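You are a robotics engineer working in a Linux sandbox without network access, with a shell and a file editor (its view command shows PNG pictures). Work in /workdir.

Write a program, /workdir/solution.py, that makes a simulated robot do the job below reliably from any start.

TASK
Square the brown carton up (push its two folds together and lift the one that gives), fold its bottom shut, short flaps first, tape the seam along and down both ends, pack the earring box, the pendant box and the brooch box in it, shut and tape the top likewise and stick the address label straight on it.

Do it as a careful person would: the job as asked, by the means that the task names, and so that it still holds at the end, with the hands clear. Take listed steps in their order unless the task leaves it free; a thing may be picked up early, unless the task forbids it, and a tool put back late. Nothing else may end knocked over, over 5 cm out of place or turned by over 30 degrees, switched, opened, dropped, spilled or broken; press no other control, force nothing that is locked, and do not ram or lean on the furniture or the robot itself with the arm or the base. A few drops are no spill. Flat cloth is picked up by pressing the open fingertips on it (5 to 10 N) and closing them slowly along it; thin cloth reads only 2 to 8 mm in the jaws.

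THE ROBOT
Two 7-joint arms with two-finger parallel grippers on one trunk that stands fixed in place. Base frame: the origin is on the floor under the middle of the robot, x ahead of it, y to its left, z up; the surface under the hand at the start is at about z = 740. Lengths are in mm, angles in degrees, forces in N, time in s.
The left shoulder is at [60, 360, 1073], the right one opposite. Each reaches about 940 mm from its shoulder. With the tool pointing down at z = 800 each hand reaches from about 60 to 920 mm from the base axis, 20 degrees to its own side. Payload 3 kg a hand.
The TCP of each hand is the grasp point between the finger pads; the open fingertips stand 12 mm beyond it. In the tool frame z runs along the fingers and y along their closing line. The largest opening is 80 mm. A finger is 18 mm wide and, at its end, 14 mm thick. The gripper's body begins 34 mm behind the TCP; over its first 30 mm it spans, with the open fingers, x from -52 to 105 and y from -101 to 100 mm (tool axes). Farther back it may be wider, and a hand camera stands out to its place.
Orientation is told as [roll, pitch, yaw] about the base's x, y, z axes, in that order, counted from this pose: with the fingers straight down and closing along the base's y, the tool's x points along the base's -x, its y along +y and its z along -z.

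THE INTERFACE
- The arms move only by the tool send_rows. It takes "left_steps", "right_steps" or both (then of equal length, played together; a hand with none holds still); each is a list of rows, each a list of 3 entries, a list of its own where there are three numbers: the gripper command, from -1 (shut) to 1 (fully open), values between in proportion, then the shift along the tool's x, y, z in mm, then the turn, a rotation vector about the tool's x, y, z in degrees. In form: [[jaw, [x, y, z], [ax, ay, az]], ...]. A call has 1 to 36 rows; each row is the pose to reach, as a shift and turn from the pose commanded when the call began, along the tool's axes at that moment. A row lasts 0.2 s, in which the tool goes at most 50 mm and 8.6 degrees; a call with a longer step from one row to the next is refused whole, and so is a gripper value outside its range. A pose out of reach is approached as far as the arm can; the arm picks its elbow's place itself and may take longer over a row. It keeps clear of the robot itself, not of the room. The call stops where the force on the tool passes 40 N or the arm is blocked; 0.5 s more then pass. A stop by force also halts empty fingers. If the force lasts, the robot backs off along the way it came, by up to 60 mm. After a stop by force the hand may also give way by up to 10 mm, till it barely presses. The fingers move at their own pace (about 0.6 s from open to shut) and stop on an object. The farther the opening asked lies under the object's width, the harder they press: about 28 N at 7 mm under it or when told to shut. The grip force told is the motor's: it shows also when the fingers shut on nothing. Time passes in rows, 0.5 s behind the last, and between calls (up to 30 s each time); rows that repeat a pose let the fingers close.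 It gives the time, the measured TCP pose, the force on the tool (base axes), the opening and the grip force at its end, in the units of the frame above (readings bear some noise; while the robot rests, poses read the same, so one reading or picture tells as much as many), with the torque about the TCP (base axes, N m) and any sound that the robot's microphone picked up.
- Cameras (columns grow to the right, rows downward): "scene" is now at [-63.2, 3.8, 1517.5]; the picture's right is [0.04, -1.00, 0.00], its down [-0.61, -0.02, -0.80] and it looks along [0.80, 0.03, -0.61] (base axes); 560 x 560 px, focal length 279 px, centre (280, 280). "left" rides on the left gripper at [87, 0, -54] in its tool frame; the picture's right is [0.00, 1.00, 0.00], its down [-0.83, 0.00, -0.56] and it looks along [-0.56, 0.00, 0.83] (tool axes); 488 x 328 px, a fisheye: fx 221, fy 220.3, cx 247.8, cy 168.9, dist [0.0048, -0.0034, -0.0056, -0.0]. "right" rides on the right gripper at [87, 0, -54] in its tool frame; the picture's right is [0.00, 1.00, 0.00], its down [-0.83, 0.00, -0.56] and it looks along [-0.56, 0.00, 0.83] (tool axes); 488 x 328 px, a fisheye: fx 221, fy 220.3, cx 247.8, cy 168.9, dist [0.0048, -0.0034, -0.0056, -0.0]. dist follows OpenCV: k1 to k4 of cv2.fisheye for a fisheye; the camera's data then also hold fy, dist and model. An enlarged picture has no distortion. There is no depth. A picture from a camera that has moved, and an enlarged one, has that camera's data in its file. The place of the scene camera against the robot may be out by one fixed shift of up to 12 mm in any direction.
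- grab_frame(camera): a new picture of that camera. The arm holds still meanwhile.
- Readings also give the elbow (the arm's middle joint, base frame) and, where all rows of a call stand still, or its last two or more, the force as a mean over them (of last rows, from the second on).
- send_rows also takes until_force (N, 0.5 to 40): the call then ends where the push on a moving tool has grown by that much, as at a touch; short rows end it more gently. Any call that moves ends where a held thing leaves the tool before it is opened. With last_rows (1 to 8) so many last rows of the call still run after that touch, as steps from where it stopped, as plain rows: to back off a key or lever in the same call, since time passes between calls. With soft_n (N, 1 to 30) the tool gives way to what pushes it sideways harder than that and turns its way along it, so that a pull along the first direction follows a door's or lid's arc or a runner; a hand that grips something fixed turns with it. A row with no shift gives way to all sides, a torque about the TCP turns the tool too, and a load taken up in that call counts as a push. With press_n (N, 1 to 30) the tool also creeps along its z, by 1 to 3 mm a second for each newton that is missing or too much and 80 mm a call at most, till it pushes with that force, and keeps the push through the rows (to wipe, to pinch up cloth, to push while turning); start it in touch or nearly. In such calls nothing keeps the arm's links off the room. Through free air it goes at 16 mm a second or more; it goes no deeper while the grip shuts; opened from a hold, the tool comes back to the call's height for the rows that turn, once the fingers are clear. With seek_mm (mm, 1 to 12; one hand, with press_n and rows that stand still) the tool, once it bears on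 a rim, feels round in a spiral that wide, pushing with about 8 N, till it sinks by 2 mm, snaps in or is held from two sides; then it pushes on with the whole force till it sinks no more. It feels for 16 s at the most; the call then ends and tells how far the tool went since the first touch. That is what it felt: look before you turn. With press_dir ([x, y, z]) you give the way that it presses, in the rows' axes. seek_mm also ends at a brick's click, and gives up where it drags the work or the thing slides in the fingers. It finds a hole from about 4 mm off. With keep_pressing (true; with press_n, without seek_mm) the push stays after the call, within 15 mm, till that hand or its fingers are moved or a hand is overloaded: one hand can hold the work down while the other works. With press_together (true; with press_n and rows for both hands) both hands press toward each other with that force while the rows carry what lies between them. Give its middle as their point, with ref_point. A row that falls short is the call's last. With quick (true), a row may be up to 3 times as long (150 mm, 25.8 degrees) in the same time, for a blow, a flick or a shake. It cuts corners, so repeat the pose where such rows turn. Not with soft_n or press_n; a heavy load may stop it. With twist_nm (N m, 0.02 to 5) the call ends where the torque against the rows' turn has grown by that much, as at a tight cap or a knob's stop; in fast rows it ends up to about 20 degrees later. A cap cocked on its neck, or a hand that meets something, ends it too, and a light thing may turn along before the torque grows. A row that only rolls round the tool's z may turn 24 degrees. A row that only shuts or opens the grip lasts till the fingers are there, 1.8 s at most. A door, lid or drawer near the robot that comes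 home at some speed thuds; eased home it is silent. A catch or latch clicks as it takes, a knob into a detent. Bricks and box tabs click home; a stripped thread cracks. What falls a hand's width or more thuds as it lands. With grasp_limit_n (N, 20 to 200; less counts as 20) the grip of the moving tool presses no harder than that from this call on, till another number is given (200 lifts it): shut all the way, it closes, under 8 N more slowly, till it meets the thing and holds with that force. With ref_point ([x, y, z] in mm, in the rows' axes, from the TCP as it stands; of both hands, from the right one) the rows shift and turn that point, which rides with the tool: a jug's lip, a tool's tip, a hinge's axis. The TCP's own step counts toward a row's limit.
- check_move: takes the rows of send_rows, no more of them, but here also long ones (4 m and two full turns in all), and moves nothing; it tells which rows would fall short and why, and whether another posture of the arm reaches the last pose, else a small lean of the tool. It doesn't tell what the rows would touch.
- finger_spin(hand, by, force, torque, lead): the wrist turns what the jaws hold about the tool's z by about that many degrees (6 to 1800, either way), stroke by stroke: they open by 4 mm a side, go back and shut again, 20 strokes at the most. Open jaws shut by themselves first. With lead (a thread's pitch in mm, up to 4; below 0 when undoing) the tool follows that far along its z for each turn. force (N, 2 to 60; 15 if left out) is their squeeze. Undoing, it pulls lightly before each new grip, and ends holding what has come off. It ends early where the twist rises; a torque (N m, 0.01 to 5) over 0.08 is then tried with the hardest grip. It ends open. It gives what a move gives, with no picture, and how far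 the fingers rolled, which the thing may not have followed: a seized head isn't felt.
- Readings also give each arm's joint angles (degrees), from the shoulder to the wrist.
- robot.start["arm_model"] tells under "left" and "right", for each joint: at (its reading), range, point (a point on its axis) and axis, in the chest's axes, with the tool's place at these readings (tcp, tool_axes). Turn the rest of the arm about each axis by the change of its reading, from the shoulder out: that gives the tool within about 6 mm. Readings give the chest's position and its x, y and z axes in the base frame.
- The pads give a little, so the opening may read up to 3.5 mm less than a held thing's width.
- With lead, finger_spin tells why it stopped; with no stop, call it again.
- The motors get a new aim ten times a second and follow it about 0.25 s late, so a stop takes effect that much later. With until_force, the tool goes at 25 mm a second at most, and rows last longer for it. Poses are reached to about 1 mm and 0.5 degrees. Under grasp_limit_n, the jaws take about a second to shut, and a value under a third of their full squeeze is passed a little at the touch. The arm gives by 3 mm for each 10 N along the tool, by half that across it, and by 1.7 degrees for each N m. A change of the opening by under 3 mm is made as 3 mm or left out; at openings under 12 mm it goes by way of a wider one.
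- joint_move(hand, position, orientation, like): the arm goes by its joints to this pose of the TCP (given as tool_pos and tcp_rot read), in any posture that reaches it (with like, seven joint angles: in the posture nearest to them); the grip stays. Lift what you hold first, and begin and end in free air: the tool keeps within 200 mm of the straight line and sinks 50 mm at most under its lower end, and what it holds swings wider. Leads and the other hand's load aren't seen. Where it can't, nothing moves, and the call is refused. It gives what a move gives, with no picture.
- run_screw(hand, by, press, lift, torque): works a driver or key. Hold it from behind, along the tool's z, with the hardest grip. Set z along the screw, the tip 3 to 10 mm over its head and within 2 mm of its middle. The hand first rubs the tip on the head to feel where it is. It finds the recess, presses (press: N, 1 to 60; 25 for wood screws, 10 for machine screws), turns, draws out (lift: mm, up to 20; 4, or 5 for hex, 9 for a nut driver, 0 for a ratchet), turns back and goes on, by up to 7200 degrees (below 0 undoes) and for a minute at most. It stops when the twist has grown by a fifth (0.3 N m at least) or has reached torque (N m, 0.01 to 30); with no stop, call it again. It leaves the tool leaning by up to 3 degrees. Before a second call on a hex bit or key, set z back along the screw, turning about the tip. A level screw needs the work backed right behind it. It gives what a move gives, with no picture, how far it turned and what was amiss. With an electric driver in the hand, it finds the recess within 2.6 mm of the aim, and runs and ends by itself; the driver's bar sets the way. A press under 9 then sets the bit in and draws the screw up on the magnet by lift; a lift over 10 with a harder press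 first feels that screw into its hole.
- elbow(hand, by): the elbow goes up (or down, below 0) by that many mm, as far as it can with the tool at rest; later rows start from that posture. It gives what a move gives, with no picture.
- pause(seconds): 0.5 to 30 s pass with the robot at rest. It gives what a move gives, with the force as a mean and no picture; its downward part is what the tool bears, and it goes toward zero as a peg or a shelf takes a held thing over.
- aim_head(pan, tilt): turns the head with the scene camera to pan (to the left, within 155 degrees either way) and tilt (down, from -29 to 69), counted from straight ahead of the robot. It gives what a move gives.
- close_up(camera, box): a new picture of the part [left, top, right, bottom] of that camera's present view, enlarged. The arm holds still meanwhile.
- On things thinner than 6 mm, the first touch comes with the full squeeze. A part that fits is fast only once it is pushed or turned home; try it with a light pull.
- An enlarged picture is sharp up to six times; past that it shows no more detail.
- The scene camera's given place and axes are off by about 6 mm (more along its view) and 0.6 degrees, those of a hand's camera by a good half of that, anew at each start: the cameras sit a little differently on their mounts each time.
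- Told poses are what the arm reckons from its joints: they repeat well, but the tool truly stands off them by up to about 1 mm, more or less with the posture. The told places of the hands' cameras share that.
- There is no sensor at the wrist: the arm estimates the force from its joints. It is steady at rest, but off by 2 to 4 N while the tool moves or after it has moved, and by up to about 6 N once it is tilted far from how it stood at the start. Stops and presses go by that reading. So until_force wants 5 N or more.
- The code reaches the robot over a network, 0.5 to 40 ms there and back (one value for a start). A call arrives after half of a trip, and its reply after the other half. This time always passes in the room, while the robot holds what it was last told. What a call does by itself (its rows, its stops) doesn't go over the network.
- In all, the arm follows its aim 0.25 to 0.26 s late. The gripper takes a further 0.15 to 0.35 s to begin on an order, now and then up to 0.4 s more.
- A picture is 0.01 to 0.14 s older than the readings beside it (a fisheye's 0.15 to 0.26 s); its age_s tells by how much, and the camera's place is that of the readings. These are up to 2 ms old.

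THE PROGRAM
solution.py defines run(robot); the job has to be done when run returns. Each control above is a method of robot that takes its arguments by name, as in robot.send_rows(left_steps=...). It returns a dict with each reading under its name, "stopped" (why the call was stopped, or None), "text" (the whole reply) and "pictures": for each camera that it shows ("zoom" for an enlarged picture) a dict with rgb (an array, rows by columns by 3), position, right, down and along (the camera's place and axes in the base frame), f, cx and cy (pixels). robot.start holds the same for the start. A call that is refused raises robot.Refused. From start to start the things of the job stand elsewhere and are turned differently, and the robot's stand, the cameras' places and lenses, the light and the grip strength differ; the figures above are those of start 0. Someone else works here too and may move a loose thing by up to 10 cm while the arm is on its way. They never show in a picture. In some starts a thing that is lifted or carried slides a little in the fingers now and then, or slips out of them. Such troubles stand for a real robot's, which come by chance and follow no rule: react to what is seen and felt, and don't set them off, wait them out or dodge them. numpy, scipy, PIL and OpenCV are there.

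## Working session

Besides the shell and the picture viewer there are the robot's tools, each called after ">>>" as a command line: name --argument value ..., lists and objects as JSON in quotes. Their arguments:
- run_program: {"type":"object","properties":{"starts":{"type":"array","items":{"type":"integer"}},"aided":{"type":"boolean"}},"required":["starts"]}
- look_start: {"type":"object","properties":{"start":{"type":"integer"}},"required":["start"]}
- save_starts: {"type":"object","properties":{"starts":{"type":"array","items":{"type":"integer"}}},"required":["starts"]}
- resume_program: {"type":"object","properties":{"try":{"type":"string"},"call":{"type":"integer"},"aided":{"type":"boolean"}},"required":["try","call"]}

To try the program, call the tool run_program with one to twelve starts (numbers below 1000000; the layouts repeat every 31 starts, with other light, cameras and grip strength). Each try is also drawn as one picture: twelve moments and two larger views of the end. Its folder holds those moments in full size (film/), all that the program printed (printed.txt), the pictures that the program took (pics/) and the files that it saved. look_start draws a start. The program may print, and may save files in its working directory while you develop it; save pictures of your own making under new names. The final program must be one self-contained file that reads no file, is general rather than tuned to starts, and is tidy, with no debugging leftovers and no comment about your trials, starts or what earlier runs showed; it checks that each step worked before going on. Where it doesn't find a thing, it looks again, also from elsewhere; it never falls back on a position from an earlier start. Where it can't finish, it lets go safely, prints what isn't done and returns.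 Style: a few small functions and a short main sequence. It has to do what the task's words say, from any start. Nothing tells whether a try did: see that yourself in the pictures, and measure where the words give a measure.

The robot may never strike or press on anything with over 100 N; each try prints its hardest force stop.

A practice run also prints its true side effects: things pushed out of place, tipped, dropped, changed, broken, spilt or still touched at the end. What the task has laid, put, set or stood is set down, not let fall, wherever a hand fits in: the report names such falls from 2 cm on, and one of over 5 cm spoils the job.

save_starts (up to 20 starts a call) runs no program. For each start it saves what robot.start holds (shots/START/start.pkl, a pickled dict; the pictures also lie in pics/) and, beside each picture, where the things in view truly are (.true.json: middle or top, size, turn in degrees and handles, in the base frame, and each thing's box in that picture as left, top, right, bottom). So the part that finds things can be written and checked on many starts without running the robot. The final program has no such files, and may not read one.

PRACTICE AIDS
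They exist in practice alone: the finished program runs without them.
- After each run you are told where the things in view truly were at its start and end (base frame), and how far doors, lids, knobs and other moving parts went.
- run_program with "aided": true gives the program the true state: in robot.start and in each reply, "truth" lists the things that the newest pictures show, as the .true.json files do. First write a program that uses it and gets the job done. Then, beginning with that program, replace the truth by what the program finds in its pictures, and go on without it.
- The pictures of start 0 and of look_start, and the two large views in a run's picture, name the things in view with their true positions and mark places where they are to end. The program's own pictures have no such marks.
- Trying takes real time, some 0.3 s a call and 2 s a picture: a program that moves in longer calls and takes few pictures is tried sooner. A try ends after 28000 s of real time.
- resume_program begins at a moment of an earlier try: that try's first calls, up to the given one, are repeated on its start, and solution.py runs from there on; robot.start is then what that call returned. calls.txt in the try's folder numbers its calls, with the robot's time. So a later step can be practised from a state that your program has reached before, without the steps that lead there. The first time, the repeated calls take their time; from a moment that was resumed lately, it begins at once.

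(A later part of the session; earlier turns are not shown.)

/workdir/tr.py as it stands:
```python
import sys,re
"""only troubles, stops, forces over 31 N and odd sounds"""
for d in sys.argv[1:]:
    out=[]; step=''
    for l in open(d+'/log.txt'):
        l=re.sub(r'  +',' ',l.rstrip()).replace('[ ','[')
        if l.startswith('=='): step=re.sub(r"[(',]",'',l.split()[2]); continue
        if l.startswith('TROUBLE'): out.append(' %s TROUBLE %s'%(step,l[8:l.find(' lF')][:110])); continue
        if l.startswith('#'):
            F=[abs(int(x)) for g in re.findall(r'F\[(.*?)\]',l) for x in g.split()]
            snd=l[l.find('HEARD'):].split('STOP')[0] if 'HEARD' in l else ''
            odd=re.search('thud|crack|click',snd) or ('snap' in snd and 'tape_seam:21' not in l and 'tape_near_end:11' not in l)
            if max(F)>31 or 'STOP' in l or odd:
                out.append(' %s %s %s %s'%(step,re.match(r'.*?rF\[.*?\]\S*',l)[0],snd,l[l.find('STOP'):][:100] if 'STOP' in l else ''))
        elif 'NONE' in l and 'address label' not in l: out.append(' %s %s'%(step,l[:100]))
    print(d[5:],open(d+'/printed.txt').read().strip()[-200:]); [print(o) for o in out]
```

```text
truly, at the end (base frame, mm): brown carton middle [672.0, -167.0, 792.0], turned 168.0 degrees; brooch box middle [688.0, -83.0, 817.0], turned -102.0 degrees; address label middle [688.0, -60.0, 845.0], turned -103.0 degrees; red tape gun middle [788.0, -454.0, 769.0], turned 10.0 degrees
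truly, parts that move: brown carton back bottom flap turns from 90 (shut) to 0 (open) degrees: 0 at the start, -0.2 to 90.3 on the way, 90 at the end; brown carton front bottom flap turns from 90 (shut) to 0 (open) degrees: 0 at the start, -0.2 to 90.3 on the way, 90 at the end; brown carton left bottom flap turns from 90 (shut) to 0 (open) degrees: 0 at the start, 0 to 164 on the way, 89.7 at the end; brown carton back wall turns from 90 (shut) to 0 (open) degrees: 178 at the start, 45 to 178 on the way, 91.7 at the end; brown carton left wall turns from 90 (shut) to 0 (open) degrees: 2 at the start, 2 to 135 on the way, 88.3 at the end; brown carton back top flap turns from 90 (shut) to 0 (open) degrees: 0 at the start, -95.7 to 90.3 on the way, 90.2 at the end; brown carton front top flap turns from 90 (shut) to 0 (open) degrees: 0 at the start, -95.1 to 90.3 on the way, 90.2 at the end; brown carton left top flap turns from 90 (shut) to 0 (open) degrees: 0 at the start, 0 to 166.8 on the way, 89.9 at the end
The carton is packed, taped and labelled.

start 197: the program ran to its end; ended at 1060 s after 404 calls; force stops 0; side effects: none; picture: runs/086_start197/film.png
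truly, at the start (base frame, mm): brown carton middle [668.0, -186.0, 742.0], turned -97.0 degrees; earring box middle [620.0, 12.0, 755.0], turned -56.0 degrees; brown carton inside top [624.0, -181.0, 818.0], turned -97.0 degrees; pendant box middle [629.0, 164.0, 754.0], turned -16.0 degrees; brooch box middle [713.0, 211.0, 756.0], turned -84.0 degrees; address label middle [772.0, 64.0, 815.0], turned -87.0 degrees; brown carton front bottom flap middle [580.0, -176.0, 742.0], turned to 0.0 degrees (shut 90.0, open 0.0); brown carton back bottom flap middle [563.0, -324.0, 751.0], turned to 0.0 degrees (shut 90.0, open 0.0); brown carton left bottom flap middle [588.0, -141.0, 748.0], turned to 0.0 degrees (shut 90.0, open 0.0); brown carton back wall middle [651.0, -335.0, 751.0], turned to 178.0 degrees (shut 90.0, open 0.0); brown carton left wall middle [673.0, -151.0, 748.0], turned to 2.0 degrees (shut 90.0, open 0.0); brown carton front top flap middle [757.0, -197.0, 742.0], turned to 0.0 degrees (shut 90.0, open 0.0); brown carton left top flap middle [757.0, -161.0, 748.0], turned to 0.0 degrees (shut 90.0, open 0.0); brown carton back top flap middle [739.0, -345.0, 751.0], turned to 0.0 degrees (shut 90.0, open 0.0); label feeder middle [798.0, 66.0, 777.0], turned -87.0 degrees; carton leaflet middle [979.0, -263.0, 873.0], turned -84.0 degrees
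truly, at the end (base frame, mm): brown carton middle [636.0, -247.0, 792.0], turned 176.0 degrees; brooch box middle [638.0, -160.0, 817.0], turned -94.0 degrees; address label middle [643.0, -138.0, 845.0], turned -94.0 degrees; brown carton front top flap middle [639.0, -209.0, 843.0], turned to 90.2 degrees (shut 90.0, open 0.0); brown carton right top flap middle [565.0, -165.0, 839.0], turned to 90.0 degrees (shut 90.0, open 0.0); brown carton right wall middle [527.0, -163.0, 792.0], turned to 88.2 degrees (shut 90.0, open 0.0); red tape gun middle [767.0, -619.0, 769.0], turned -1.0 degrees; brown carton left top flap middle [712.0, -176.0, 839.0], turned to 90.0 degrees (shut 90.0, open 0.0); brown carton back top flap middle [639.0, -132.0, 843.0], turned to 90.3 degrees (shut 90.0, open 0.0)
truly, parts that move: brown carton front bottom flap turns from 90 (shut) to 0 (open) degrees: 0 at the start, -0.1 to 90.3 on the way, 90 at the end; brown carton back bottom flap turns from 90 (shut) to 0 (open) degrees: 0 at the start, -0.1 to 90.3 on the way, 90 at the end; brown carton left bottom flap turns from 90 (shut) to 0 (open) degrees: 0 at the start, 0 to 166 on the way, 89.7 at the end; brown carton back wall turns from 90 (shut) to 0 (open) degrees: 178 at the start, 45 to 178 on the way, 91.8 at the end; brown carton left wall turns from 90 (shut) to 0 (open) degrees: 2 at the start, 2 to 135 on the way, 88.2 at the end; brown carton front top flap turns from 90 (shut) to 0 (open) degrees: 0 at the start, -95.8 to 90.3 on the way, 90.2 at the end; brown carton left top flap turns from 90 (shut) to 0 (open) degrees: 0 at the start, 0 to 163.9 on the way, 90 at the end; brown carton back top flap turns from 90 (shut) to 0 (open) degrees: 0 at the start,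 -96.8 to 90.3 on the way, 90.3 at the end
The carton is packed, taped and labelled.

start 199: the program ran to its end; ended at 267 s after 158 calls; force stops 0; side effects: none; picture: runs/086_start199/film.png
truly, at the start (base frame, mm): earring box middle [730.0, 163.0, 755.0], turned 152.0 degrees; brown carton inside top [670.0, -120.0, 818.0], turned -90.0 degrees; pendant box middle [567.0, 192.0, 754.0], turned 3.0 degrees; brooch box middle [584.0, 65.0, 756.0], turned -54.0 degrees; address label middle [840.0, 135.0, 815.0], turned -90.0 degrees; brown carton back bottom flap middle [626.0, -270.0, 751.0], turned to 0.0 degrees (shut 90.0, open 0.0); brown carton back wall middle [715.0, -270.0, 751.0], turned to 178.0 degrees (shut 90.0, open 0.0); brown carton front bottom flap middle [626.0, -120.0, 742.0], turned to 0.0 degrees (shut 90.0, open 0.0); brown carton left bottom flap middle [630.0, -85.0, 748.0], turned to 0.0 degrees (shut 90.0, open 0.0); brown carton left wall middle [715.0, -85.0, 748.0], turned to 2.0 degrees (shut 90.0, open 0.0); brown carton back top flap middle [804.0, -270.0, 751.0], turned to 0.0 degrees (shut 90.0, open 0.0); brown carton front top flap middle [804.0, -120.0, 742.0], turned to 0.0 degrees (shut 90.0, open 0.0); brown carton left top flap middle [800.0, -85.0, 748.0], turned to 0.0 degrees (shut 90.0, open 0.0); red tape gun middle [749.0, -521.0, 769.0], turned 10.0 degrees; carton leaflet middle [1006.0, -195.0, 873.0], turned -90.0 degrees
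truly, at the end (base frame, mm): brown carton middle [625.0, -87.0, 742.0], turned -89.0 degrees; earring box middle [583.0, 311.0, 755.0], turned 90.0 degrees; brown carton inside top [581.0, -88.0, 818.0], turned -89.0 degrees; pendant box middle [567.0, 192.0, 754.0], turned 3.0 degrees; brooch box middle [652.0, 313.0, 756.0], turned -180.0 degrees; address label middle [840.0, 135.0, 815.0], turned -90.0 degrees; brown carton right bottom flap middle [542.0, -250.0, 798.0], turned to 0.0 degrees (shut 90.0, open 0.0); brown carton back bottom flap middle [538.0, -189.0, 857.0], turned to 0.0 degrees (shut 90.0, open 0.0); brown carton right wall middle [627.0, -249.0, 798.0], turned to 47.8 degrees (shut 90.0, open 0.0); brown carton back wall middle [627.0, -188.0, 857.0], turned to 132.2 degrees (shut 90.0, open 0.0); red tape gun middle [749.0, -521.0, 769.0], turned 10.0 degrees; brown carton back top flap middle [715.0, -187.0, 857.0], turned to 0.0 degrees (shut 90.0, open 0.0)
truly, parts that move: brown carton back bottom flap turns from 90 (shut) to 0 (open) degrees: 0 at the start, 0 to 0 on the way, 0 at the end; brown carton back wall turns from 90 (shut) to 0 (open) degrees: 178 at the start, 79.5 to 178 on the way, 132.2 at the end; brown carton front bottom flap turns from 90 (shut) to 0 (open) degrees: 0 at the start, 0 to 0.1 on the way, 0.1 at the end; brown carton left bottom flap turns from 90 (shut) to 0 (open) degrees: 0 at the start, 0 to 0.1 on the way, 0.1 at the end; brown carton left wall turns from 90 (shut) to 0 (open) degrees: 2 at the start, 2 to 100.5 on the way, 47.8 at the end; brown carton back top flap turns from 90 (shut) to 0 (open) degrees: 0 at the start, 0 to 0 on the way, 0 at the end; brown carton front top flap turns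 from 90 (shut) to 0 (open) degrees: 0 at the start, 0 to 0.2 on the way, 0.2 at the end; brown carton left top flap turns from 90 (shut) to 0 (open) degrees: 0 at the start, 0 to 0 on the way, 0 at the end
Stopped because the lying carton is not to be seen. Not done: square the carton up, fold the bottom shut, tape the bottom, pack the boxes, fold the top shut, tape the top, stick the label on, put the tape gun back

start 200: the program ran to its end; ended at 1313 s after 581 calls; force stops 0; side effects: none; picture: runs/086_start200/film.png
truly, at the start (base frame, mm): brown carton middle [683.0, -167.0, 742.0], turned -65.0 degrees; earring box middle [678.0, 63.0, 755.0], turned 5.0 degrees; brown carton inside top [642.0, -186.0, 818.0], turned -65.0 degrees; pendant box middle [831.0, 13.0, 754.0], turned -101.0 degrees; brooch box middle [623.0, 157.0, 756.0], turned -129.0 degrees; address label middle [827.0, 145.0, 815.0], turned -107.0 degrees; brown carton back bottom flap middle [667.0, -341.0, 751.0], turned to 0.0 degrees (shut 90.0, open 0.0); brown carton front bottom flap middle [602.0, -205.0, 742.0], turned to 0.0 degrees (shut 90.0, open 0.0); brown carton back wall middle [747.0, -303.0, 751.0], turned to 178.0 degrees (shut 90.0, open 0.0); brown carton left bottom flap middle [591.0, -172.0, 748.0], turned to 0.0 degrees (shut 90.0, open 0.0); brown carton left wall middle [668.0, -136.0, 748.0], turned to 2.0 degrees (shut 90.0, open 0.0); brown carton back top flap middle [827.0, -265.0, 751.0], turned to 0.0 degrees (shut 90.0, open 0.0); label feeder middle [851.0, 138.0, 777.0], turned -107.0 degrees; brown carton front top flap middle [763.0, -129.0, 742.0], turned to 0.0 degrees (shut 90.0, open 0.0); brown carton left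 top flap middle [744.0, -99.0, 748.0], turned to 0.0 degrees (shut 90.0, open 0.0)
truly, at the end (base frame, mm): brown carton middle [634.0, -249.0, 792.0], turned 176.0 degrees; brooch box middle [639.0, -165.0, 817.0], turned -94.0 degrees; address label middle [635.0, -140.0, 845.0], turned -95.0 degrees; brown carton front top flap middle [637.0, -211.0, 843.0], turned to 90.2 degrees (shut 90.0, open 0.0); brown carton right top flap middle [564.0, -165.0, 839.0], turned to 90.0 degrees (shut 90.0, open 0.0); brown carton right wall middle [525.0, -163.0, 792.0], turned to 87.7 degrees (shut 90.0, open 0.0); brown carton left top flap middle [710.0, -179.0, 839.0], turned to 90.0 degrees (shut 90.0, open 0.0); brown carton back top flap middle [637.0, -133.0, 843.0], turned to 90.3 degrees (shut 90.0, open 0.0)
truly, parts that move: brown carton back bottom flap turns from 90 (shut) to 0 (open) degrees: 0 at the start, 0 to 90.3 on the way, 90 at the end; brown carton front bottom flap turns from 90 (shut) to 0 (open) degrees: 0 at the start, 0 to 90.3 on the way, 90 at the end; brown carton back wall turns from 90 (shut) to 0 (open) degrees: 178 at the start, 45 to 178 on the way, 92.3 at the end; brown carton left bottom flap turns from 90 (shut) to 0 (open) degrees: 0 at the start, 0 to 163.8 on the way, 89.7 at the end; brown carton left wall turns from 90 (shut) to 0 (open) degrees: 2 at the start, 2 to 135 on the way, 87.7 at the end; brown carton back top flap turns from 90 (shut) to 0 (open) degrees: 0 at the start, -97 to 90.4 on the way, 90.3 at the end; brown carton front top flap turns from 90 (shut) to 0 (open) degrees: 0 at the start, -94.9 to 90.4 on the way, 90.2 at the end; brown carton left top flap turns from 90 (shut) to 0 (open) degrees: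 0 at the start, 0 to 168.6 on the way, 90 at the end
The carton is packed, taped and labelled.

start 202: the program ran to its end; ended at 1182 s after 505 calls; force stops 0; side effects: none; picture: runs/086_start202/film.png
truly, at the start (base frame, mm): brown carton middle [672.0, -306.0, 742.0], turned -87.0 degrees; earring box middle [702.0, 27.0, 755.0], turned -179.0 degrees; brown carton inside top [628.0, -308.0, 818.0], turned -87.0 degrees; pendant box middle [624.0, -46.0, 754.0], turned 7.0 degrees; brooch box middle [757.0, -133.0, 756.0], turned -164.0 degrees; address label middle [858.0, -4.0, 815.0], turned -89.0 degrees; brown carton front bottom flap middle [583.0, -311.0, 742.0], turned to 0.0 degrees (shut 90.0, open 0.0); brown carton back bottom flap middle [592.0, -461.0, 751.0], turned to 0.0 degrees (shut 90.0, open 0.0); brown carton left bottom flap middle [585.0, -276.0, 748.0], turned to 0.0 degrees (shut 90.0, open 0.0); brown carton left wall middle [670.0, -271.0, 748.0], turned to 2.0 degrees (shut 90.0, open 0.0); brown carton back wall middle [681.0, -455.0, 751.0], turned to 178.0 degrees (shut 90.0, open 0.0); label feeder middle [884.0, -4.0, 777.0], turned -89.0 degrees; brown carton left top flap middle [755.0, -266.0, 748.0], turned to 0.0 degrees (shut 90.0, open 0.0); brown carton front top flap middle [761.0, -301.0, 742.0], turned to 0.0 degrees (shut 90.0, open 0.0); brown carton back top flap middle [770.0, -450.0, 751.0], turned to 0.0 degrees (shut 90.0, open 0.0)
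truly, at the end (base frame, mm): brown carton middle [636.0, -246.0, 792.0], turned 176.0 degrees; earring box middle [640.0, -158.0, 758.0], turned -95.0 degrees; pendant box middle [640.0, -161.0, 787.0], turned -4.0 degrees; brooch box middle [640.0, -162.0, 817.0], turned -94.0 degrees; address label middle [638.0, -137.0, 845.0], turned -94.0 degrees; brown carton front top flap middle [638.0, -208.0, 843.0], turned to 90.2 degrees (shut 90.0, open 0.0); brown carton right top flap middle [565.0, -163.0, 839.0], turned to 90.0 degrees (shut 90.0, open 0.0); brown carton right wall middle [527.0, -162.0, 792.0], turned to 88.0 degrees (shut 90.0, open 0.0); brown carton left top flap middle [712.0, -176.0, 839.0], turned to 90.0 degrees (shut 90.0, open 0.0); brown carton back top flap middle [639.0, -131.0, 843.0], turned to 90.3 degrees (shut 90.0, open 0.0)
truly, parts that move: brown carton front bottom flap turns from 90 (shut) to 0 (open) degrees: 0 at the start, 0 to 90.3 on the way, 90 at the end; brown carton back bottom flap turns from 90 (shut) to 0 (open) degrees: 0 at the start, 0 to 90.4 on the way, 90 at the end; brown carton left bottom flap turns from 90 (shut) to 0 (open) degrees: 0 at the start, 0 to 165.1 on the way, 89.7 at the end; brown carton left wall turns from 90 (shut) to 0 (open) degrees: 2 at the start, 2 to 135 on the way, 88 at the end; brown carton back wall turns from 90 (shut) to 0 (open) degrees: 178 at the start, 45 to 178 on the way, 92 at the end; brown carton left top flap turns from 90 (shut) to 0 (open) degrees: 0 at the start, 0 to 164.4 on the way, 90 at the end; brown carton front top flap turns from 90 (shut) to 0 (open) degrees: 0 at the start, -95 to 90.3 on the way, 90.2 at the end; brown carton back top flap turns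 from 90 (shut) to 0 (open) degrees: 0 at the start, -97.1 to 90.3 on the way, 90.3 at the end
The carton is packed, taped and labelled.

start 203: the program ran to its end; ended at 1099 s after 451 calls; force stops 0; side effects: none; picture: runs/086_start203/film.png
truly, at the start (base frame, mm): brown carton middle [691.0, -157.0, 742.0], turned -94.0 degrees; earring box middle [645.0, 122.0, 755.0], turned 70.0 degrees; brown carton inside top [646.0, -154.0, 818.0], turned -94.0 degrees; pendant box middle [607.0, 253.0, 754.0], turned -72.0 degrees; brooch box middle [717.0, 11.0, 756.0], turned -74.0 degrees; address label middle [812.0, 129.0, 815.0], turned -77.0 degrees; brown carton back bottom flap middle [590.0, -300.0, 751.0], turned to 0.0 degrees (shut 90.0, open 0.0); label feeder middle [838.0, 134.0, 777.0], turned -77.0 degrees; brown carton front bottom flap middle [602.0, -150.0, 742.0], turned to 0.0 degrees (shut 90.0, open 0.0); brown carton back wall middle [679.0, -307.0, 751.0], turned to 178.0 degrees (shut 90.0, open 0.0); brown carton left bottom flap middle [609.0, -116.0, 748.0], turned to 0.0 degrees (shut 90.0, open 0.0); brown carton left wall middle [693.0, -122.0, 748.0], turned to 2.0 degrees (shut 90.0, open 0.0); brown carton back top flap middle [768.0, -314.0, 751.0], turned to 0.0 degrees (shut 90.0, open 0.0); brown carton front top flap middle [779.0, -164.0, 742.0], turned to 0.0 degrees (shut 90.0, open 0.0); brown carton left top flap middle [778.0, -129.0, 748.0], turned to 0.0 degrees (shut 90.0, open 0.0)
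truly, at the end (base frame, mm): brown carton middle [634.0, -225.0, 792.0], turned 175.0 degrees; brooch box middle [639.0, -139.0, 817.0], turned -95.0 degrees; address label middle [639.0, -114.0, 845.0], turned -96.0 degrees; brown carton front top flap middle [637.0, -187.0, 843.0], turned to 90.2 degrees (shut 90.0, open 0.0); brown carton right top flap middle [564.0, -140.0, 839.0], turned to 89.9 degrees (shut 90.0, open 0.0); red tape gun middle [787.0, -510.0, 769.0], turned 7.0 degrees; brown carton right wall middle [526.0, -138.0, 792.0], turned to 87.5 degrees (shut 90.0, open 0.0)
truly, parts that move: brown carton back bottom flap turns from 90 (shut) to 0 (open) degrees: 0 at the start, 0 to 90.3 on the way, 90 at the end; brown carton front bottom flap turns from 90 (shut) to 0 (open) degrees: 0 at the start, 0 to 90.3 on the way, 90 at the end; brown carton back wall turns from 90 (shut) to 0 (open) degrees: 178 at the start, 45 to 178 on the way, 92.5 at the end; brown carton left bottom flap turns from 90 (shut) to 0 (open) degrees: 0 at the start, 0 to 167.9 on the way, 89.7 at the end; brown carton left wall turns from 90 (shut) to 0 (open) degrees: 2 at the start, 2 to 135 on the way, 87.5 at the end; brown carton back top flap turns from 90 (shut) to 0 (open) degrees: 0 at the start, -96.6 to 90.3 on the way, 90.2 at the end; brown carton front top flap turns from 90 (shut) to 0 (open) degrees: 0 at the start, -95.3 to 90.4 on the way, 90.2 at the end; brown carton left top flap turns from 90 (shut) to 0 (open) degrees: 0 at the start, 0 to 165.3 on the way, 89.9 at the end
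The carton is packed, taped and labelled.

start 204: the program ran to its end; ended at 1201 s after 517 calls; force stops 0; side effects: none; picture: runs/086_start204/film.png
truly, at the start (base frame, mm): earring box middle [663.0, -113.0, 755.0], turned -16.0 degrees; brown carton inside top [686.0, -292.0, 818.0], turned -95.0 degrees; pendant box middle [736.0, 106.0, 754.0], turned 92.0 degrees; brooch box middle [608.0, 17.0, 756.0], turned 22.0 degrees; address label middle [856.0, 11.0, 815.0], turned -83.0 degrees; brown carton back bottom flap middle [629.0, -437.0, 751.0], turned to 0.0 degrees (shut 90.0, open 0.0); brown carton back wall middle [717.0, -445.0, 751.0], turned to 178.0 degrees (shut 90.0, open 0.0); brown carton front bottom flap middle [642.0, -288.0, 742.0], turned to 0.0 degrees (shut 90.0, open 0.0); brown carton left bottom flap middle [649.0, -253.0, 748.0], turned to 0.0 degrees (shut 90.0, open 0.0); brown carton back top flap middle [806.0, -452.0, 751.0], turned to 0.0 degrees (shut 90.0, open 0.0); brown carton left wall middle [733.0, -260.0, 748.0], turned to 2.0 degrees (shut 90.0, open 0.0); red tape gun middle [754.0, -677.0, 769.0], turned 0.0 degrees; brown carton left top flap middle [818.0, -268.0, 748.0], turned to 0.0 degrees (shut 90.0, open 0.0)
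truly, at the end (base frame, mm): brown carton middle [635.0, -251.0, 792.0], turned 176.0 degrees; brown carton inside top [641.0, -175.0, 748.0], turned 176.0 degrees; brooch box middle [639.0, -167.0, 817.0], turned 85.0 degrees; address label middle [642.0, -143.0, 845.0], turned -94.0 degrees; brown carton front top flap middle [638.0, -213.0, 843.0], turned to 90.2 degrees (shut 90.0, open 0.0); brown carton right top flap middle [565.0, -167.0, 839.0], turned to 89.9 degrees (shut 90.0, open 0.0); brown carton right wall middle [526.0, -166.0, 792.0], turned to 87.8 degrees (shut 90.0, open 0.0); brown carton left top flap middle [711.0, -181.0, 839.0], turned to 89.9 degrees (shut 90.0, open 0.0); brown carton front bottom flap middle [638.0, -213.0, 742.0], turned to 90.0 degrees (shut 90.0, open 0.0); brown carton back top flap middle [638.0, -136.0, 843.0], turned to 90.2 degrees (shut 90.0, open 0.0); red tape gun middle [768.0, -675.0, 769.0], turned 1.0 degrees
truly, parts that move: brown carton back bottom flap turns from 90 (shut) to 0 (open) degrees: 0 at the start, 0 to 90.3 on the way, 90 at the end; brown carton back wall turns from 90 (shut) to 0 (open) degrees: 178 at the start, 45 to 178 on the way, 92.2 at the end; brown carton front bottom flap turns from 90 (shut) to 0 (open) degrees: 0 at the start, 0 to 90.3 on the way, 90 at the end; brown carton left bottom flap turns from 90 (shut) to 0 (open) degrees: 0 at the start, 0 to 166.8 on the way, 89.7 at the end; brown carton back top flap turns from 90 (shut) to 0 (open) degrees: 0 at the start, -95.8 to 90.3 on the way, 90.2 at the end; brown carton left wall turns from 90 (shut) to 0 (open) degrees: 2 at the start, 2 to 135 on the way, 87.8 at the end; brown carton left top flap turns from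 90 (shut) to 0 (open) degrees: 0 at the start, 0 to 166.8 on the way, 89.9 at the end; brown carton right bottom flap turns from 90 (shut) to 0 (open) degrees: -0 at the start, -0 to 164 on the way, 89.8 at the end
The carton is packed, taped and labelled.

start 205: the program ran to its end; ended at 1067 s after 412 calls; force stops 0; side effects: none; picture: runs/086_start205/film.png
truly, at the start (base frame, mm): brown carton middle [667.0, -108.0, 742.0], turned -96.0 degrees; earring box middle [712.0, 117.0, 755.0], turned -134.0 degrees; brown carton inside top [623.0, -103.0, 818.0], turned -96.0 degrees; pendant box middle [626.0, 237.0, 754.0], turned -95.0 degrees; brooch box middle [585.0, 345.0, 756.0], turned -108.0 degrees; address label middle [801.0, 240.0, 815.0], turned -79.0 degrees; brown carton back bottom flap middle [562.0, -247.0, 751.0], turned to 0.0 degrees (shut 90.0, open 0.0); brown carton back wall middle [651.0, -257.0, 751.0], turned to 178.0 degrees (shut 90.0, open 0.0); brown carton front bottom flap middle [579.0, -98.0, 742.0], turned to 0.0 degrees (shut 90.0, open 0.0); brown carton left bottom flap middle [587.0, -63.0, 748.0], turned to 0.0 degrees (shut 90.0, open 0.0); brown carton back top flap middle [739.0, -266.0, 751.0], turned to 0.0 degrees (shut 90.0, open 0.0); brown carton left wall middle [671.0, -73.0, 748.0], turned to 2.0 degrees (shut 90.0, open 0.0); brown carton front top flap middle [756.0, -118.0, 742.0], turned to 0.0 degrees (shut 90.0, open 0.0); brown carton left top flap middle [756.0, -82.0, 748.0], turned to 0.0 degrees (shut 90.0, open 0.0)
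truly, at the end (base frame, mm): brown carton middle [636.0, -205.0, 792.0], turned 175.0 degrees; brooch box middle [640.0, -122.0, 817.0], turned -95.0 degrees; address label middle [636.0, -92.0, 845.0], turned -95.0 degrees; red tape gun middle [771.0, -493.0, 769.0], turned 11.0 degrees; brown carton front top flap middle [640.0, -167.0, 843.0], turned to 90.2 degrees (shut 90.0, open 0.0); brown carton right top flap middle [567.0, -120.0, 839.0], turned to 89.9 degrees (shut 90.0, open 0.0)
truly, parts that move: brown carton back bottom flap turns from 90 (shut) to 0 (open) degrees: 0 at the start, 0 to 90.3 on the way, 90 at the end; brown carton back wall turns from 90 (shut) to 0 (open) degrees: 178 at the start, 45 to 178 on the way, 92.6 at the end; brown carton front bottom flap turns from 90 (shut) to 0 (open) degrees: 0 at the start, 0 to 90.3 on the way, 90 at the end; brown carton left bottom flap turns from 90 (shut) to 0 (open) degrees: 0 at the start, 0 to 168.1 on the way, 89.7 at the end; brown carton back top flap turns from 90 (shut) to 0 (open) degrees: 0 at the start, -96.3 to 90.3 on the way, 90.2 at the end; brown carton left wall turns from 90 (shut) to 0 (open) degrees: 2 at the start, 2 to 135 on the way, 87.4 at the end; brown carton front top flap turns from 90 (shut) to 0 (open) degrees: 0 at the start, -95.6 to 90.3 on the way, 90.2 at the end; brown carton left top flap turns from 90 (shut) to 0 (open) degrees: 0 at the start, 0 to 166.5 on the way, 89.9 at the end
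The carton is packed, taped and labelled.

start 206: the program ran to its end; ended at 1279 s after 579 calls; force stops 0; side effects: none; picture: runs/086_start206/film.png
truly, at the start (base frame, mm): brown carton middle [650.0, -164.0, 742.0], turned -91.0 degrees; earring box middle [621.0, 175.0, 755.0], turned 40.0 degrees; brown carton inside top [605.0, -164.0, 818.0], turned -91.0 degrees; pendant box middle [736.0, 119.0, 754.0], turned -112.0 degrees; brooch box middle [718.0, 1.0, 756.0], turned -144.0 degrees; address label middle [841.0, 148.0, 815.0], turned -83.0 degrees; brown carton back wall middle [648.0, -314.0, 751.0], turned to 178.0 degrees (shut 90.0, open 0.0); brown carton back bottom flap middle [559.0, -313.0, 751.0], turned to 0.0 degrees (shut 90.0, open 0.0); brown carton back top flap middle [737.0, -315.0, 751.0], turned to 0.0 degrees (shut 90.0, open 0.0); brown carton front bottom flap middle [561.0, -163.0, 742.0], turned to 0.0 degrees (shut 90.0, open 0.0); label feeder middle [867.0, 151.0, 777.0], turned -83.0 degrees; brown carton left wall middle [650.0, -129.0, 748.0], turned to 2.0 degrees (shut 90.0, open 0.0); brown carton left bottom flap middle [565.0, -128.0, 748.0], turned to 0.0 degrees (shut 90.0, open 0.0); brown carton front top flap middle [739.0, -165.0, 742.0], turned to 0.0 degrees (shut 90.0, open 0.0); brown carton left top flap middle [735.0, -130.0, 748.0], turned to 0.0 degrees (shut 90.0, open 0.0); red tape gun middle [750.0, -603.0, 769.0], turned 4.0 degrees
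truly, at the end (base frame, mm): brown carton middle [629.0, -277.0, 792.0], turned 174.0 degrees; brooch box middle [636.0, -195.0, 817.0], turned 84.0 degrees; address label middle [635.0, -164.0, 845.0], turned -97.0 degrees; brown carton front top flap middle [633.0, -239.0, 843.0], turned to 90.2 degrees (shut 90.0, open 0.0); brown carton right top flap middle [562.0, -192.0, 839.0], turned to 89.9 degrees (shut 90.0, open 0.0); brown carton right wall middle [524.0, -189.0, 792.0], turned to 88.3 degrees (shut 90.0, open 0.0); red tape gun middle [759.0, -602.0, 769.0], turned 3.0 degrees; brown carton left top flap middle [708.0, -209.0, 839.0], turned to 89.9 degrees (shut 90.0, open 0.0); brown carton back top flap middle [637.0, -162.0, 843.0], turned to 90.2 degrees (shut 90.0, open 0.0); brown carton front bottom flap middle [633.0, -239.0, 742.0], turned to 90.0 degrees (shut 90.0, open 0.0)
truly, parts that move: brown carton back wall turns from 90 (shut) to 0 (open) degrees: 178 at the start, 45 to 178 on the way, 91.7 at the end; brown carton back bottom flap turns from 90 (shut) to 0 (open) degrees: 0 at the start, 0 to 90.3 on the way, 90 at the end; brown carton back top flap turns from 90 (shut) to 0 (open) degrees: 0 at the start, -95.2 to 90.3 on the way, 90.2 at the end; brown carton front bottom flap turns from 90 (shut) to 0 (open) degrees: 0 at the start, 0 to 90.3 on the way, 90 at the end; brown carton left wall turns from 90 (shut) to 0 (open) degrees: 2 at the start, 2 to 135 on the way, 88.3 at the end; brown carton left bottom flap turns from 90 (shut) to 0 (open) degrees: 0 at the start, 0 to 167.7 on the way, 89.7 at the end; brown carton front top flap turns from 90 (shut) to 0 (open) degrees: 0 at the start, -96.4 to 90.3 on the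 way, 90.2 at the end; brown carton left top flap turns from 90 (shut) to 0 (open) degrees: 0 at the start, 0 to 168.3 on the way, 89.9 at the end
The carton is packed, taped and labelled.
```

```bash
cd /workdir && python3 tr.py runs/086_* 2>&1 | head -120; ls runs | grep 086
```

```text
086_start193 ow 4 (left hand): the force on the tool passed its limit at 51 N (the readings are from after the stop); the commanded pose is now the measured one. Not done: stick the label on, put the tape gun back
 open_up TROUBLE a move was stopped: INJECTED raise_fold:15
 open_up #149 park:3 lF[0 0 -1]w80 rF[2 0 1]w80 HEARD thud 
 square_up #167 break_creases:7 lF[1 3 1]w80 rF[0 -5 1]w37  STOP stopped in row 2 (left hand): the force on the tool passed its limit at 40 N (the readings are 
 square_up TROUBLE a move was stopped: stopped in row 2 (left hand): the force on the tool passed its limit at 40 N (the readings
 shut_long_flaps TROUBLE a move was stopped: INJECTED fold_long_flaps:9
 tape TROUBLE a move was stopped: INJECTED tape_seam:6
 tape #436 put_down:2 lF[-1 2 -1]w43 rF[0 0 -2]w22g35 HEARD snap 
 put_label_on TROUBLE the label is not on the carton
 put_label_on #514 take_label:6 lF[-1 3 -2]w33 rF[1 -1 1]w80  STOP stopped in row 24 (left hand): the force on the tool passed its limit at 40 N (the readings are
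 put_label_on TROUBLE a move was stopped: stopped in row 24 (left hand): the force on the tool passed its limit at 40 N (the reading
 put_label_on #526 take_label:6 lF[0 3 0]w34 rF[-1 -3 2]w80  STOP stopped in row 24 (left hand): the force on the tool passed its limit at 40 N (the readings are
 put_label_on TROUBLE a move was stopped: stopped in row 24 (left hand): the force on the tool passed its limit at 40 N (the reading
 put_label_on #538 take_label:6 lF[-1 3 0]w34 rF[2 0 -1]w80  STOP stopped in row 24 (left hand): the force on the tool passed its limit at 40 N (the readings are
 put_label_on TROUBLE a move was stopped: stopped in row 24 (left hand): the force on the tool passed its limit at 40 N (the reading
 put_label_on #549 take_label:6 lF[-3 3 -2]w34 rF[0 -1 2]w80  STOP stopped in row 24 (left hand): the force on the tool passed its limit at 40 N (the readings are
 put_label_on TROUBLE a move was stopped: stopped in row 24 (left hand): the force on the tool passed its limit at 40 N (the reading
 put_label_on #562 take_label:7 lF[-2 1 -4]w34 rF[0 -2 2]w80  STOP stopped in row 4 (left hand): the force on the tool passed its limit at 51 N (the readings are 
 put_label_on TROUBLE a move was stopped: stopped in row 4 (left hand): the force on the tool passed its limit at 51 N (the readings
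086_start194 The carton is packed, taped and labelled.
 open_up TROUBLE a move was stopped: INJECTED raise_fold:16
 shut_short_flaps TROUBLE a move was stopped: INJECTED fold_short_flaps:10
 tape TROUBLE a move was stopped: INJECTED tape_seam:6
 tape #238 put_down:2 lF[0 1 1]w43 rF[1 -1 -5]w22g21 HEARD snap 
 tape #239 put_down:3 lF[0 0 0]w43 rF[1 0 -2]w22g21  STOP stopped in row 5 (right hand): the force on the tool changed by as much as was asked; the comma
086_start195 The carton is packed, taped and labelled.
 open_up TROUBLE a move was stopped: INJECTED raise_fold:16
 open_wide TROUBLE a move was stopped: INJECTED spread_long_flaps:9
 tape TROUBLE a move was stopped: INJECTED tape_seam:6
 tape #693 put_down:2 lF[2 0 -2]w43 rF[0 2 -4]w22g38 HEARD snap 
086_start196 The carton is packed, taped and labelled.
 open_up TROUBLE a move was stopped: INJECTED raise_fold:15
 open_up #113 park:3 lF[1 1 1]w80 rF[0 1 0]w80 HEARD thud 
 shut_long_flaps TROUBLE a move was stopped: INJECTED fold_long_flaps:9
 open_wide TROUBLE a move was stopped: INJECTED spread_long_flaps:9
 tape #393 take:3 lF[0 2 -1]w78 rF[-1 1 0]w45  STOP stopped in row 9 (right hand): the force on the tool changed by as much as was asked; the comma
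 tape TROUBLE a move was stopped: stopped in row 9 (right hand): the force on the tool changed by as much as was asked; the 
086_start197 The carton is packed, taped and labelled.
 square_up TROUBLE a move was stopped: INJECTED break_creases:6
 shut_short_flaps TROUBLE a move was stopped: INJECTED fold_short_flaps:10
 earring TROUBLE a move was stopped: INJECTED swivel:15
086_start199 se the lying carton is not to be seen. Not done: square the carton up, fold the bottom shut, tape the bottom, pack the boxes, fold the top shut, tape the top, stick the label on, put the tape gun back
 bring_near #102 put_down:3 lF[-1 -2 -1]w44g6 rF[1 0 0]w80  STOP stopped in row 5 (left hand): the force on the tool changed by as much as was asked; the comman
 square_up TROUBLE a move was stopped: INJECTED break_creases:15
 square_up  see #152 lying NONE 0.31,0.30,0.40,0.33,0.44,0.22 the lying carton is not to be seen
 square_up TROUBLE the lying carton is not to be seen
086_start200 The carton is packed, taped and labelled.
 bring_near  see #109 earring box NONE 0.36 the earring box is no longer where it was
 bring_near TROUBLE the earring box is no longer where it was
 square_up TROUBLE a move was stopped: INJECTED break_creases:6
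 tape #301 bring_gun:8 lF[-2 1 6]w32 rF[0 1 -1]w0g15  STOP stopped in row 6 (right hand): the held thing left the tool; the commanded pose is now the meas
 tape TROUBLE a move was stopped: stopped in row 6 (right hand): the held thing left the tool; the commanded pose is now the
 tape TROUBLE a move was stopped: INJECTED tape_seam:6
 tape #334 put_down:2 lF[-1 0 -1]w43 rF[-3 2 -6]w22g20 HEARD snap 
 tape #335 put_down:3 lF[-1 1 -1]w43 rF[0 4 -3]w22g20  STOP stopped in row 5 (right hand): the force on the tool changed by as much as was asked; the comma
 shut_short_flaps TROUBLE a move was stopped: INJECTED fold_short_flaps:10
086_start202 The carton is packed, taped and labelled.
 bring_near  see #80 earring box NONE 0.32 the earring box is no longer where it was
 bring_near TROUBLE the earring box is no longer where it was
 square_up TROUBLE a move was stopped: INJECTED break_creases:15
 turn_seam_ahead TROUBLE a move was stopped: INJECTED swivel:15
 open_wide TROUBLE a move was stopped: INJECTED spread_long_flaps:9
086_start203 The carton is packed, taped and labelled.
 square_up TROUBLE a move was stopped: INJECTED break_creases:15
 turn_seam_ahead TROUBLE a move was stopped: INJECTED swivel:15
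 shut_long_flaps TROUBLE a move was stopped: INJECTED fold_long_flaps:9
086_start204 The carton is packed, taped and labelled.
 bring_near  see #98 earring box NONE 0.37 the earring box is no longer where it was
 bring_near TROUBLE the earring box is no longer where it was
 bring_near #149 put_down:2 lF[0 1 0]w42g0 rF[-1 0 1]w80 HEARD thud  STOP stopped in row 16 (left hand): the held thing left the tool; the commanded pose is now the meas
 bring_near TROUBLE a move was stopped: stopped in row 16 (left hand): the held thing left the tool; the commanded pose is now the
 square_up TROUBLE a move was stopped: INJECTED break_creases:6
 tape TROUBLE a move was stopped: INJECTED tape_seam:6
 tape #264 put_down:2 lF[0 2 0]w43 rF[0 0 -2]w22g21 HEARD snap 
 open_wide TROUBLE a move was stopped: INJECTED spread_long_flaps:9
086_start205 The carton is packed, taped and labelled.
 square_up TROUBLE a move was stopped: INJECTED break_creases:7
 turn_seam_ahead TROUBLE a move was stopped: INJECTED swivel:15
 tape TROUBLE a move was stopped: INJECTED tape_seam:6
 tape #326 put_down:2 lF[2 3 1]w41 rF[0 0 -1]w22g31 HEARD snap 
086_start206 The carton is packed, taped and labelled.
 square_up TROUBLE a move was stopped: INJECTED break_creases:15
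 tape TROUBLE a move was stopped: INJECTED tape_seam:6
 tape #268 put_down:2 lF[-1 1 -1]w43 rF[-1 1 -6]w22g43 HEARD snap 
 tape #269 put_down:3 lF[0 2 -1]w43 rF[-1 -1 -2]w22g42  STOP stopped in row 5 (right hand): the force on the tool changed by as much as was asked; the comma
 tape #290 bring_gun:8 lF[1 0 3]w31 rF[0 0 0]w0g32  STOP stopped in row 6 (right hand): the held thing left the tool; the commanded pose is now the meas
 tape TROUBLE a move was stopped: stopped in row 6 (right hand): the held thing left the tool; the commanded pose is now the
 earring #385 lower_in:7 lF[0 1 3]w49g0 rF[-2 1 1]w78 HEARD thud  STOP stopped in row 10 (left hand): the held thing left the tool; the commanded pose is now the meas
 earring TROUBLE a move was stopped: stopped in row 10 (left hand): the held thing left the tool; the commanded pose is now the
 shut_long_flaps TROUBLE a move was stopped: INJECTED fold_long_flaps:9
086_start193
086_start194
086_start195
086_start196
086_start197
086_start199
086_start200
086_start202
086_start203
086_start204
086_start205
086_start206
```

```bash
cd /workdir && cat dev/p4_job.py
```

```text
# --------------------------------------------------------------------- job

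def near(carton, goal, mm, degrees):
    return np.linalg.norm(carton.O - goal.O) < mm and abs(wrap(bearing(carton.X) - bearing(goal.X), 180)) < degrees


class Job:
    """The steps. Each begins and ends with the hands parked and the carton just seen."""

    def __init__(self, robot):
        self.arms = Arms(robot)
        self.eyes = Eyes(self.arms)
        self.carton = place(700, -200, -90)     # the middle of the first search
        self.angles = [2]                       # of its walls while it lies, then of its upper flaps
        self.places = None
        self.boxes = dict.fromkeys(BOXES, vec(0, 0, 0))     # those still on the table
        self.gun_home = None        # where the tape gun is to be put back
        self.gun_drawn = 0          # by how much it was drawn into reach

    def do(self, step):
        """Tries a step until its checks hold."""
        for tries in range(6):
            try:
                if tries:
                    self.let_go()
                    self.look()
                return step()
            except (Stopped, self.arms.robot.Refused) as trouble:
                reason = trouble
        raise Failed(reason)

    def let_go(self):
        """Backs both hands off, puts what they carry back where it was and parks them."""
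        arms = self.arms
        for hand in (RIGHT, LEFT):      # the left one is what holds the carton still
            if hand not in arms.source or arms.now[hand + '_gripper_force'] < 3 or arms.width(hand) < 10:
                arms.grip(hand, arms.width(hand) + 12)
            arms.attempt({hand: shifted(arms.aim[hand], -arms.aim[hand].R[:, 2] * 50)}, 8)
        for hand, pose in list(arms.source.items()):
            put_down(arms, hand, pose, 1000)
        arms.park()

    def look(self, carton=None, angles=None):
        """Parks the hands and finds the carton, which is expected as given or as last seen."""
        self.arms.park()
        carton = carton or self.carton
        find = self.eyes.lying if carton.O[2] == TABLE else self.eyes.standing
        self.carton, self.angles = find(carton, self.angles if angles is None else angles)

    def look_round(self):
        self.look()
        check(self.eyes.calibrate(self.carton), 'the cameras do not agree')
        self.eyes.find_table()
        self.eyes.label()
        self.places = Places(self.eyes.table, self.eyes.gun())
        self.look()

    def arrange_boxes(self, zone):
        """Moves boxes until none is in the zone and each can be picked up for packing."""
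        for _ in range(12):
            for name, at in self.eyes.boxes(self.boxes).items():
                off = at - self.boxes[name]
                if np.hypot(*off[:2]) > 4 or abs(wrap(off[2], 90)) > 5:     # less is noise: keep the plan
                    self.boxes[name] = at
            layout = Layout(self.arms, self.eyes.table, self.eyes.feeder, carton_shape(self.carton, self.angles),
                            self.places.packing, zone, next(iter(self.boxes)))
            moves = layout.plan(self.boxes)
            if not moves:
                return layout
            act, name, grip, to = moves[0]
            act(self.arms, self.eyes, name, self.boxes[name], grip, to)
            self.boxes[name] = to
            self.look()
        raise Stopped('the boxes do not come out of the way')

    def make_room(self, *more):
        flat = self.carton if self.carton.O[2] == TABLE else self.places.flat
        self.arrange_boxes(np.vstack([self.places.work_zone(flat), *more]))

    def bring_near(self):
        """One hand fetches the flat carton, two set it straight."""
        goal = self.places.flat
        for spots, mm, degrees in (({RIGHT: 75}, 25, 90), ({LEFT: -75, RIGHT: 190}, 8, 3)):
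            if not near(self.carton, goal, mm, degrees):
                self.make_room()
                drag_flat(self.arms, self.carton, goal, spots)
                self.look(goal)
            check(near(self.carton, goal, mm + 5, degrees + 1), 'the flat carton does not follow the fingers')

    def open_up(self):
        self.make_room()
        if self.angles[0] < 15:
            raise_fold(self.arms, self.carton)
            self.look()
        check(self.angles[0] > 15, 'the fold does not rise')

    def square_up(self):
        if self.angles[0] < 58:
            break_creases(self.arms, self.carton, self.angles[0])
            self.look()
        check(self.angles[0] > 58, 'the walls spring back')

    def stand(self):
        x, y, _ = self.carton.O
        self.make_room(region(x - 35, x + 35, y, y + 245))      # under the left hand, wherever the carton has slid
        stand_up(self.arms, self.carton, self.angles[0], self.places.across.O[:2])
        self.look(self.places.across, [0] * 4)

    def shut_short_flaps(self):
        fold_short_flaps(self.arms, self.carton)
        self.look(None, [self.angles[0], 88, self.angles[2], 88])
        check(min(self.angles[1::2]) > 78, 'the short flaps spring back')

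    def turn_to(self, goal):
        swivel(self.arms, self.carton, self.angles, goal)
        self.look(goal, [np.mean(self.angles[::2]), np.mean(self.angles[1::2])] * 2)
        check(near(self.carton, goal, 20, 6), 'the carton does not turn')

    def turn_seam_ahead(self):
        self.turn_to(self.places.ahead(self.carton.O[2]))

    def shut_long_flaps(self):
        fold_long_flaps(self.arms, self.carton, max(0, -min(self.angles[::2])))
        self.look(None, [42, 90, 42, 90])
        check(min(self.angles[::2]) > 33, 'the long flaps spring back')

    def take_gun(self):
        gun = self.eyes.gun()
        if not within_reach(RIGHT, on_gun(gun)):
            slide_gun(self.arms, gun, 45)
            self.gun_drawn += 45
            gun = self.eyes.gun()
        self.gun_home = self.gun_home or on_gun(gun)
        take(self.arms, RIGHT, on_gun(gun), 0, 22, -gun.X * 10)     # one finger braces the gun at its roll

    def lay_gun_down(self):
        self.arms.move({RIGHT: self.gun_home._replace(p=vec(620, self.gun_home.p[1], 1000), jaw=0)}, 25)
        put_down(self.arms, RIGHT, self.gun_home, 0)
        self.gun_home = None
        self.arms.park()

    def tape(self):
        if not self.eyes.taped(self.carton):
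            self.take_gun()
            self.carton, self.angles = self.eyes.standing(self.carton, self.angles)
            hold_long_flaps(self.arms, self.carton)
            bring_gun(self.arms, self.carton)
            tape_seam(self.arms, self.carton)
            tape_near_end(self.arms, self.carton)
            self.lay_gun_down()
            check(self.eyes.taped(self.carton), 'the tape does not run along the seam and down the end')
        self.look(None, [])

    def put_gun_back(self):
        if self.gun_home:       # it has slipped out of the fingers on its way there
            self.take_gun()
            self.lay_gun_down()
        if self.gun_drawn:
            slide_gun(self.arms, self.eyes.gun(), -self.gun_drawn)
            self.arms.park()

    def turn_upright(self):
        self.make_room()
        flip(self.arms, self.carton)
        self.look(self.carton._replace(O=vec(*self.carton.O[:2], RIM_UPRIGHT)), [0] * 4)

    def open_wide(self):
        spread_long_flaps(self.arms, self.carton)
        self.look(None, [-46, 0, -46, 0])
        check(max(self.angles[::2]) < -35, 'the long flaps spring back')

    def turn_for_packing(self):
        self.make_room()
        self.turn_to(self.places.packing)

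    def pack(self, name):
        if not near(self.carton, self.places.packing, 20, 6):
            self.turn_for_packing()
        grip = next(self.arrange_boxes(self.places.packing_zone()).packing_grips(name, self.boxes), None)
        if not grip:
            self.turn_seam_ahead()
            raise Stopped(f'the {name} cannot be got at')
        take_box(self.arms, self.eyes, name, self.boxes[name], grip)
        self.arms.shift(LEFT, UP * 190, 25)
        self.carton, self.angles = self.eyes.standing(self.carton, self.angles)
        lower_in(self.arms, self.carton, name, grip)
        del self.boxes[name]
        self.look()

    def put_label_on(self):
        if not self.eyes.label_on(self.carton):
            take_label(self.arms, self.eyes.label())
            lay_label(self.arms, self.carton)
            self.look()
            check(self.eyes.label_on(self.carton), 'the label is not on the carton')

    def press_label(self):
        label = self.eyes.label_on(self.carton)
        check(label, 'the label is not on the carton')
        dab_label(self.arms, label)
        self.look()
        label = self.eyes.label_on(self.carton)
        if not (label and near(label, self.carton, 60, 5)):
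            raise Failed('the label does not lie straight on the carton')


def run(robot):
    job = Job(robot)
    shut = [job.shut_short_flaps, job.turn_seam_ahead, job.shut_long_flaps]
    stages = {'square the carton up': [job.look_round, job.bring_near, job.open_up, job.square_up, job.stand],
              'fold the bottom shut': shut,
              'tape the bottom': [job.tape],
              'pack the boxes': [job.turn_upright, job.open_wide, *(partial(job.pack, name) for name in BOXES)],
              'fold the top shut': shut,
              'tape the top': [job.tape],
              'stick the label on': [job.put_label_on, job.press_label],
              'put the tape gun back': [job.put_gun_back]}
    for n, steps in enumerate(stages.values()):
        try:
            for step in steps:
                job.do(step)
        except (Failed, robot.Refused) as trouble:
            print(f'Stopped because {trouble}. Not done:', ', '.join(list(stages)[n:]))
            with suppress(Failed, robot.Refused):
                job.let_go()
            return
    print('The carton is packed, taped and labelled.')
```

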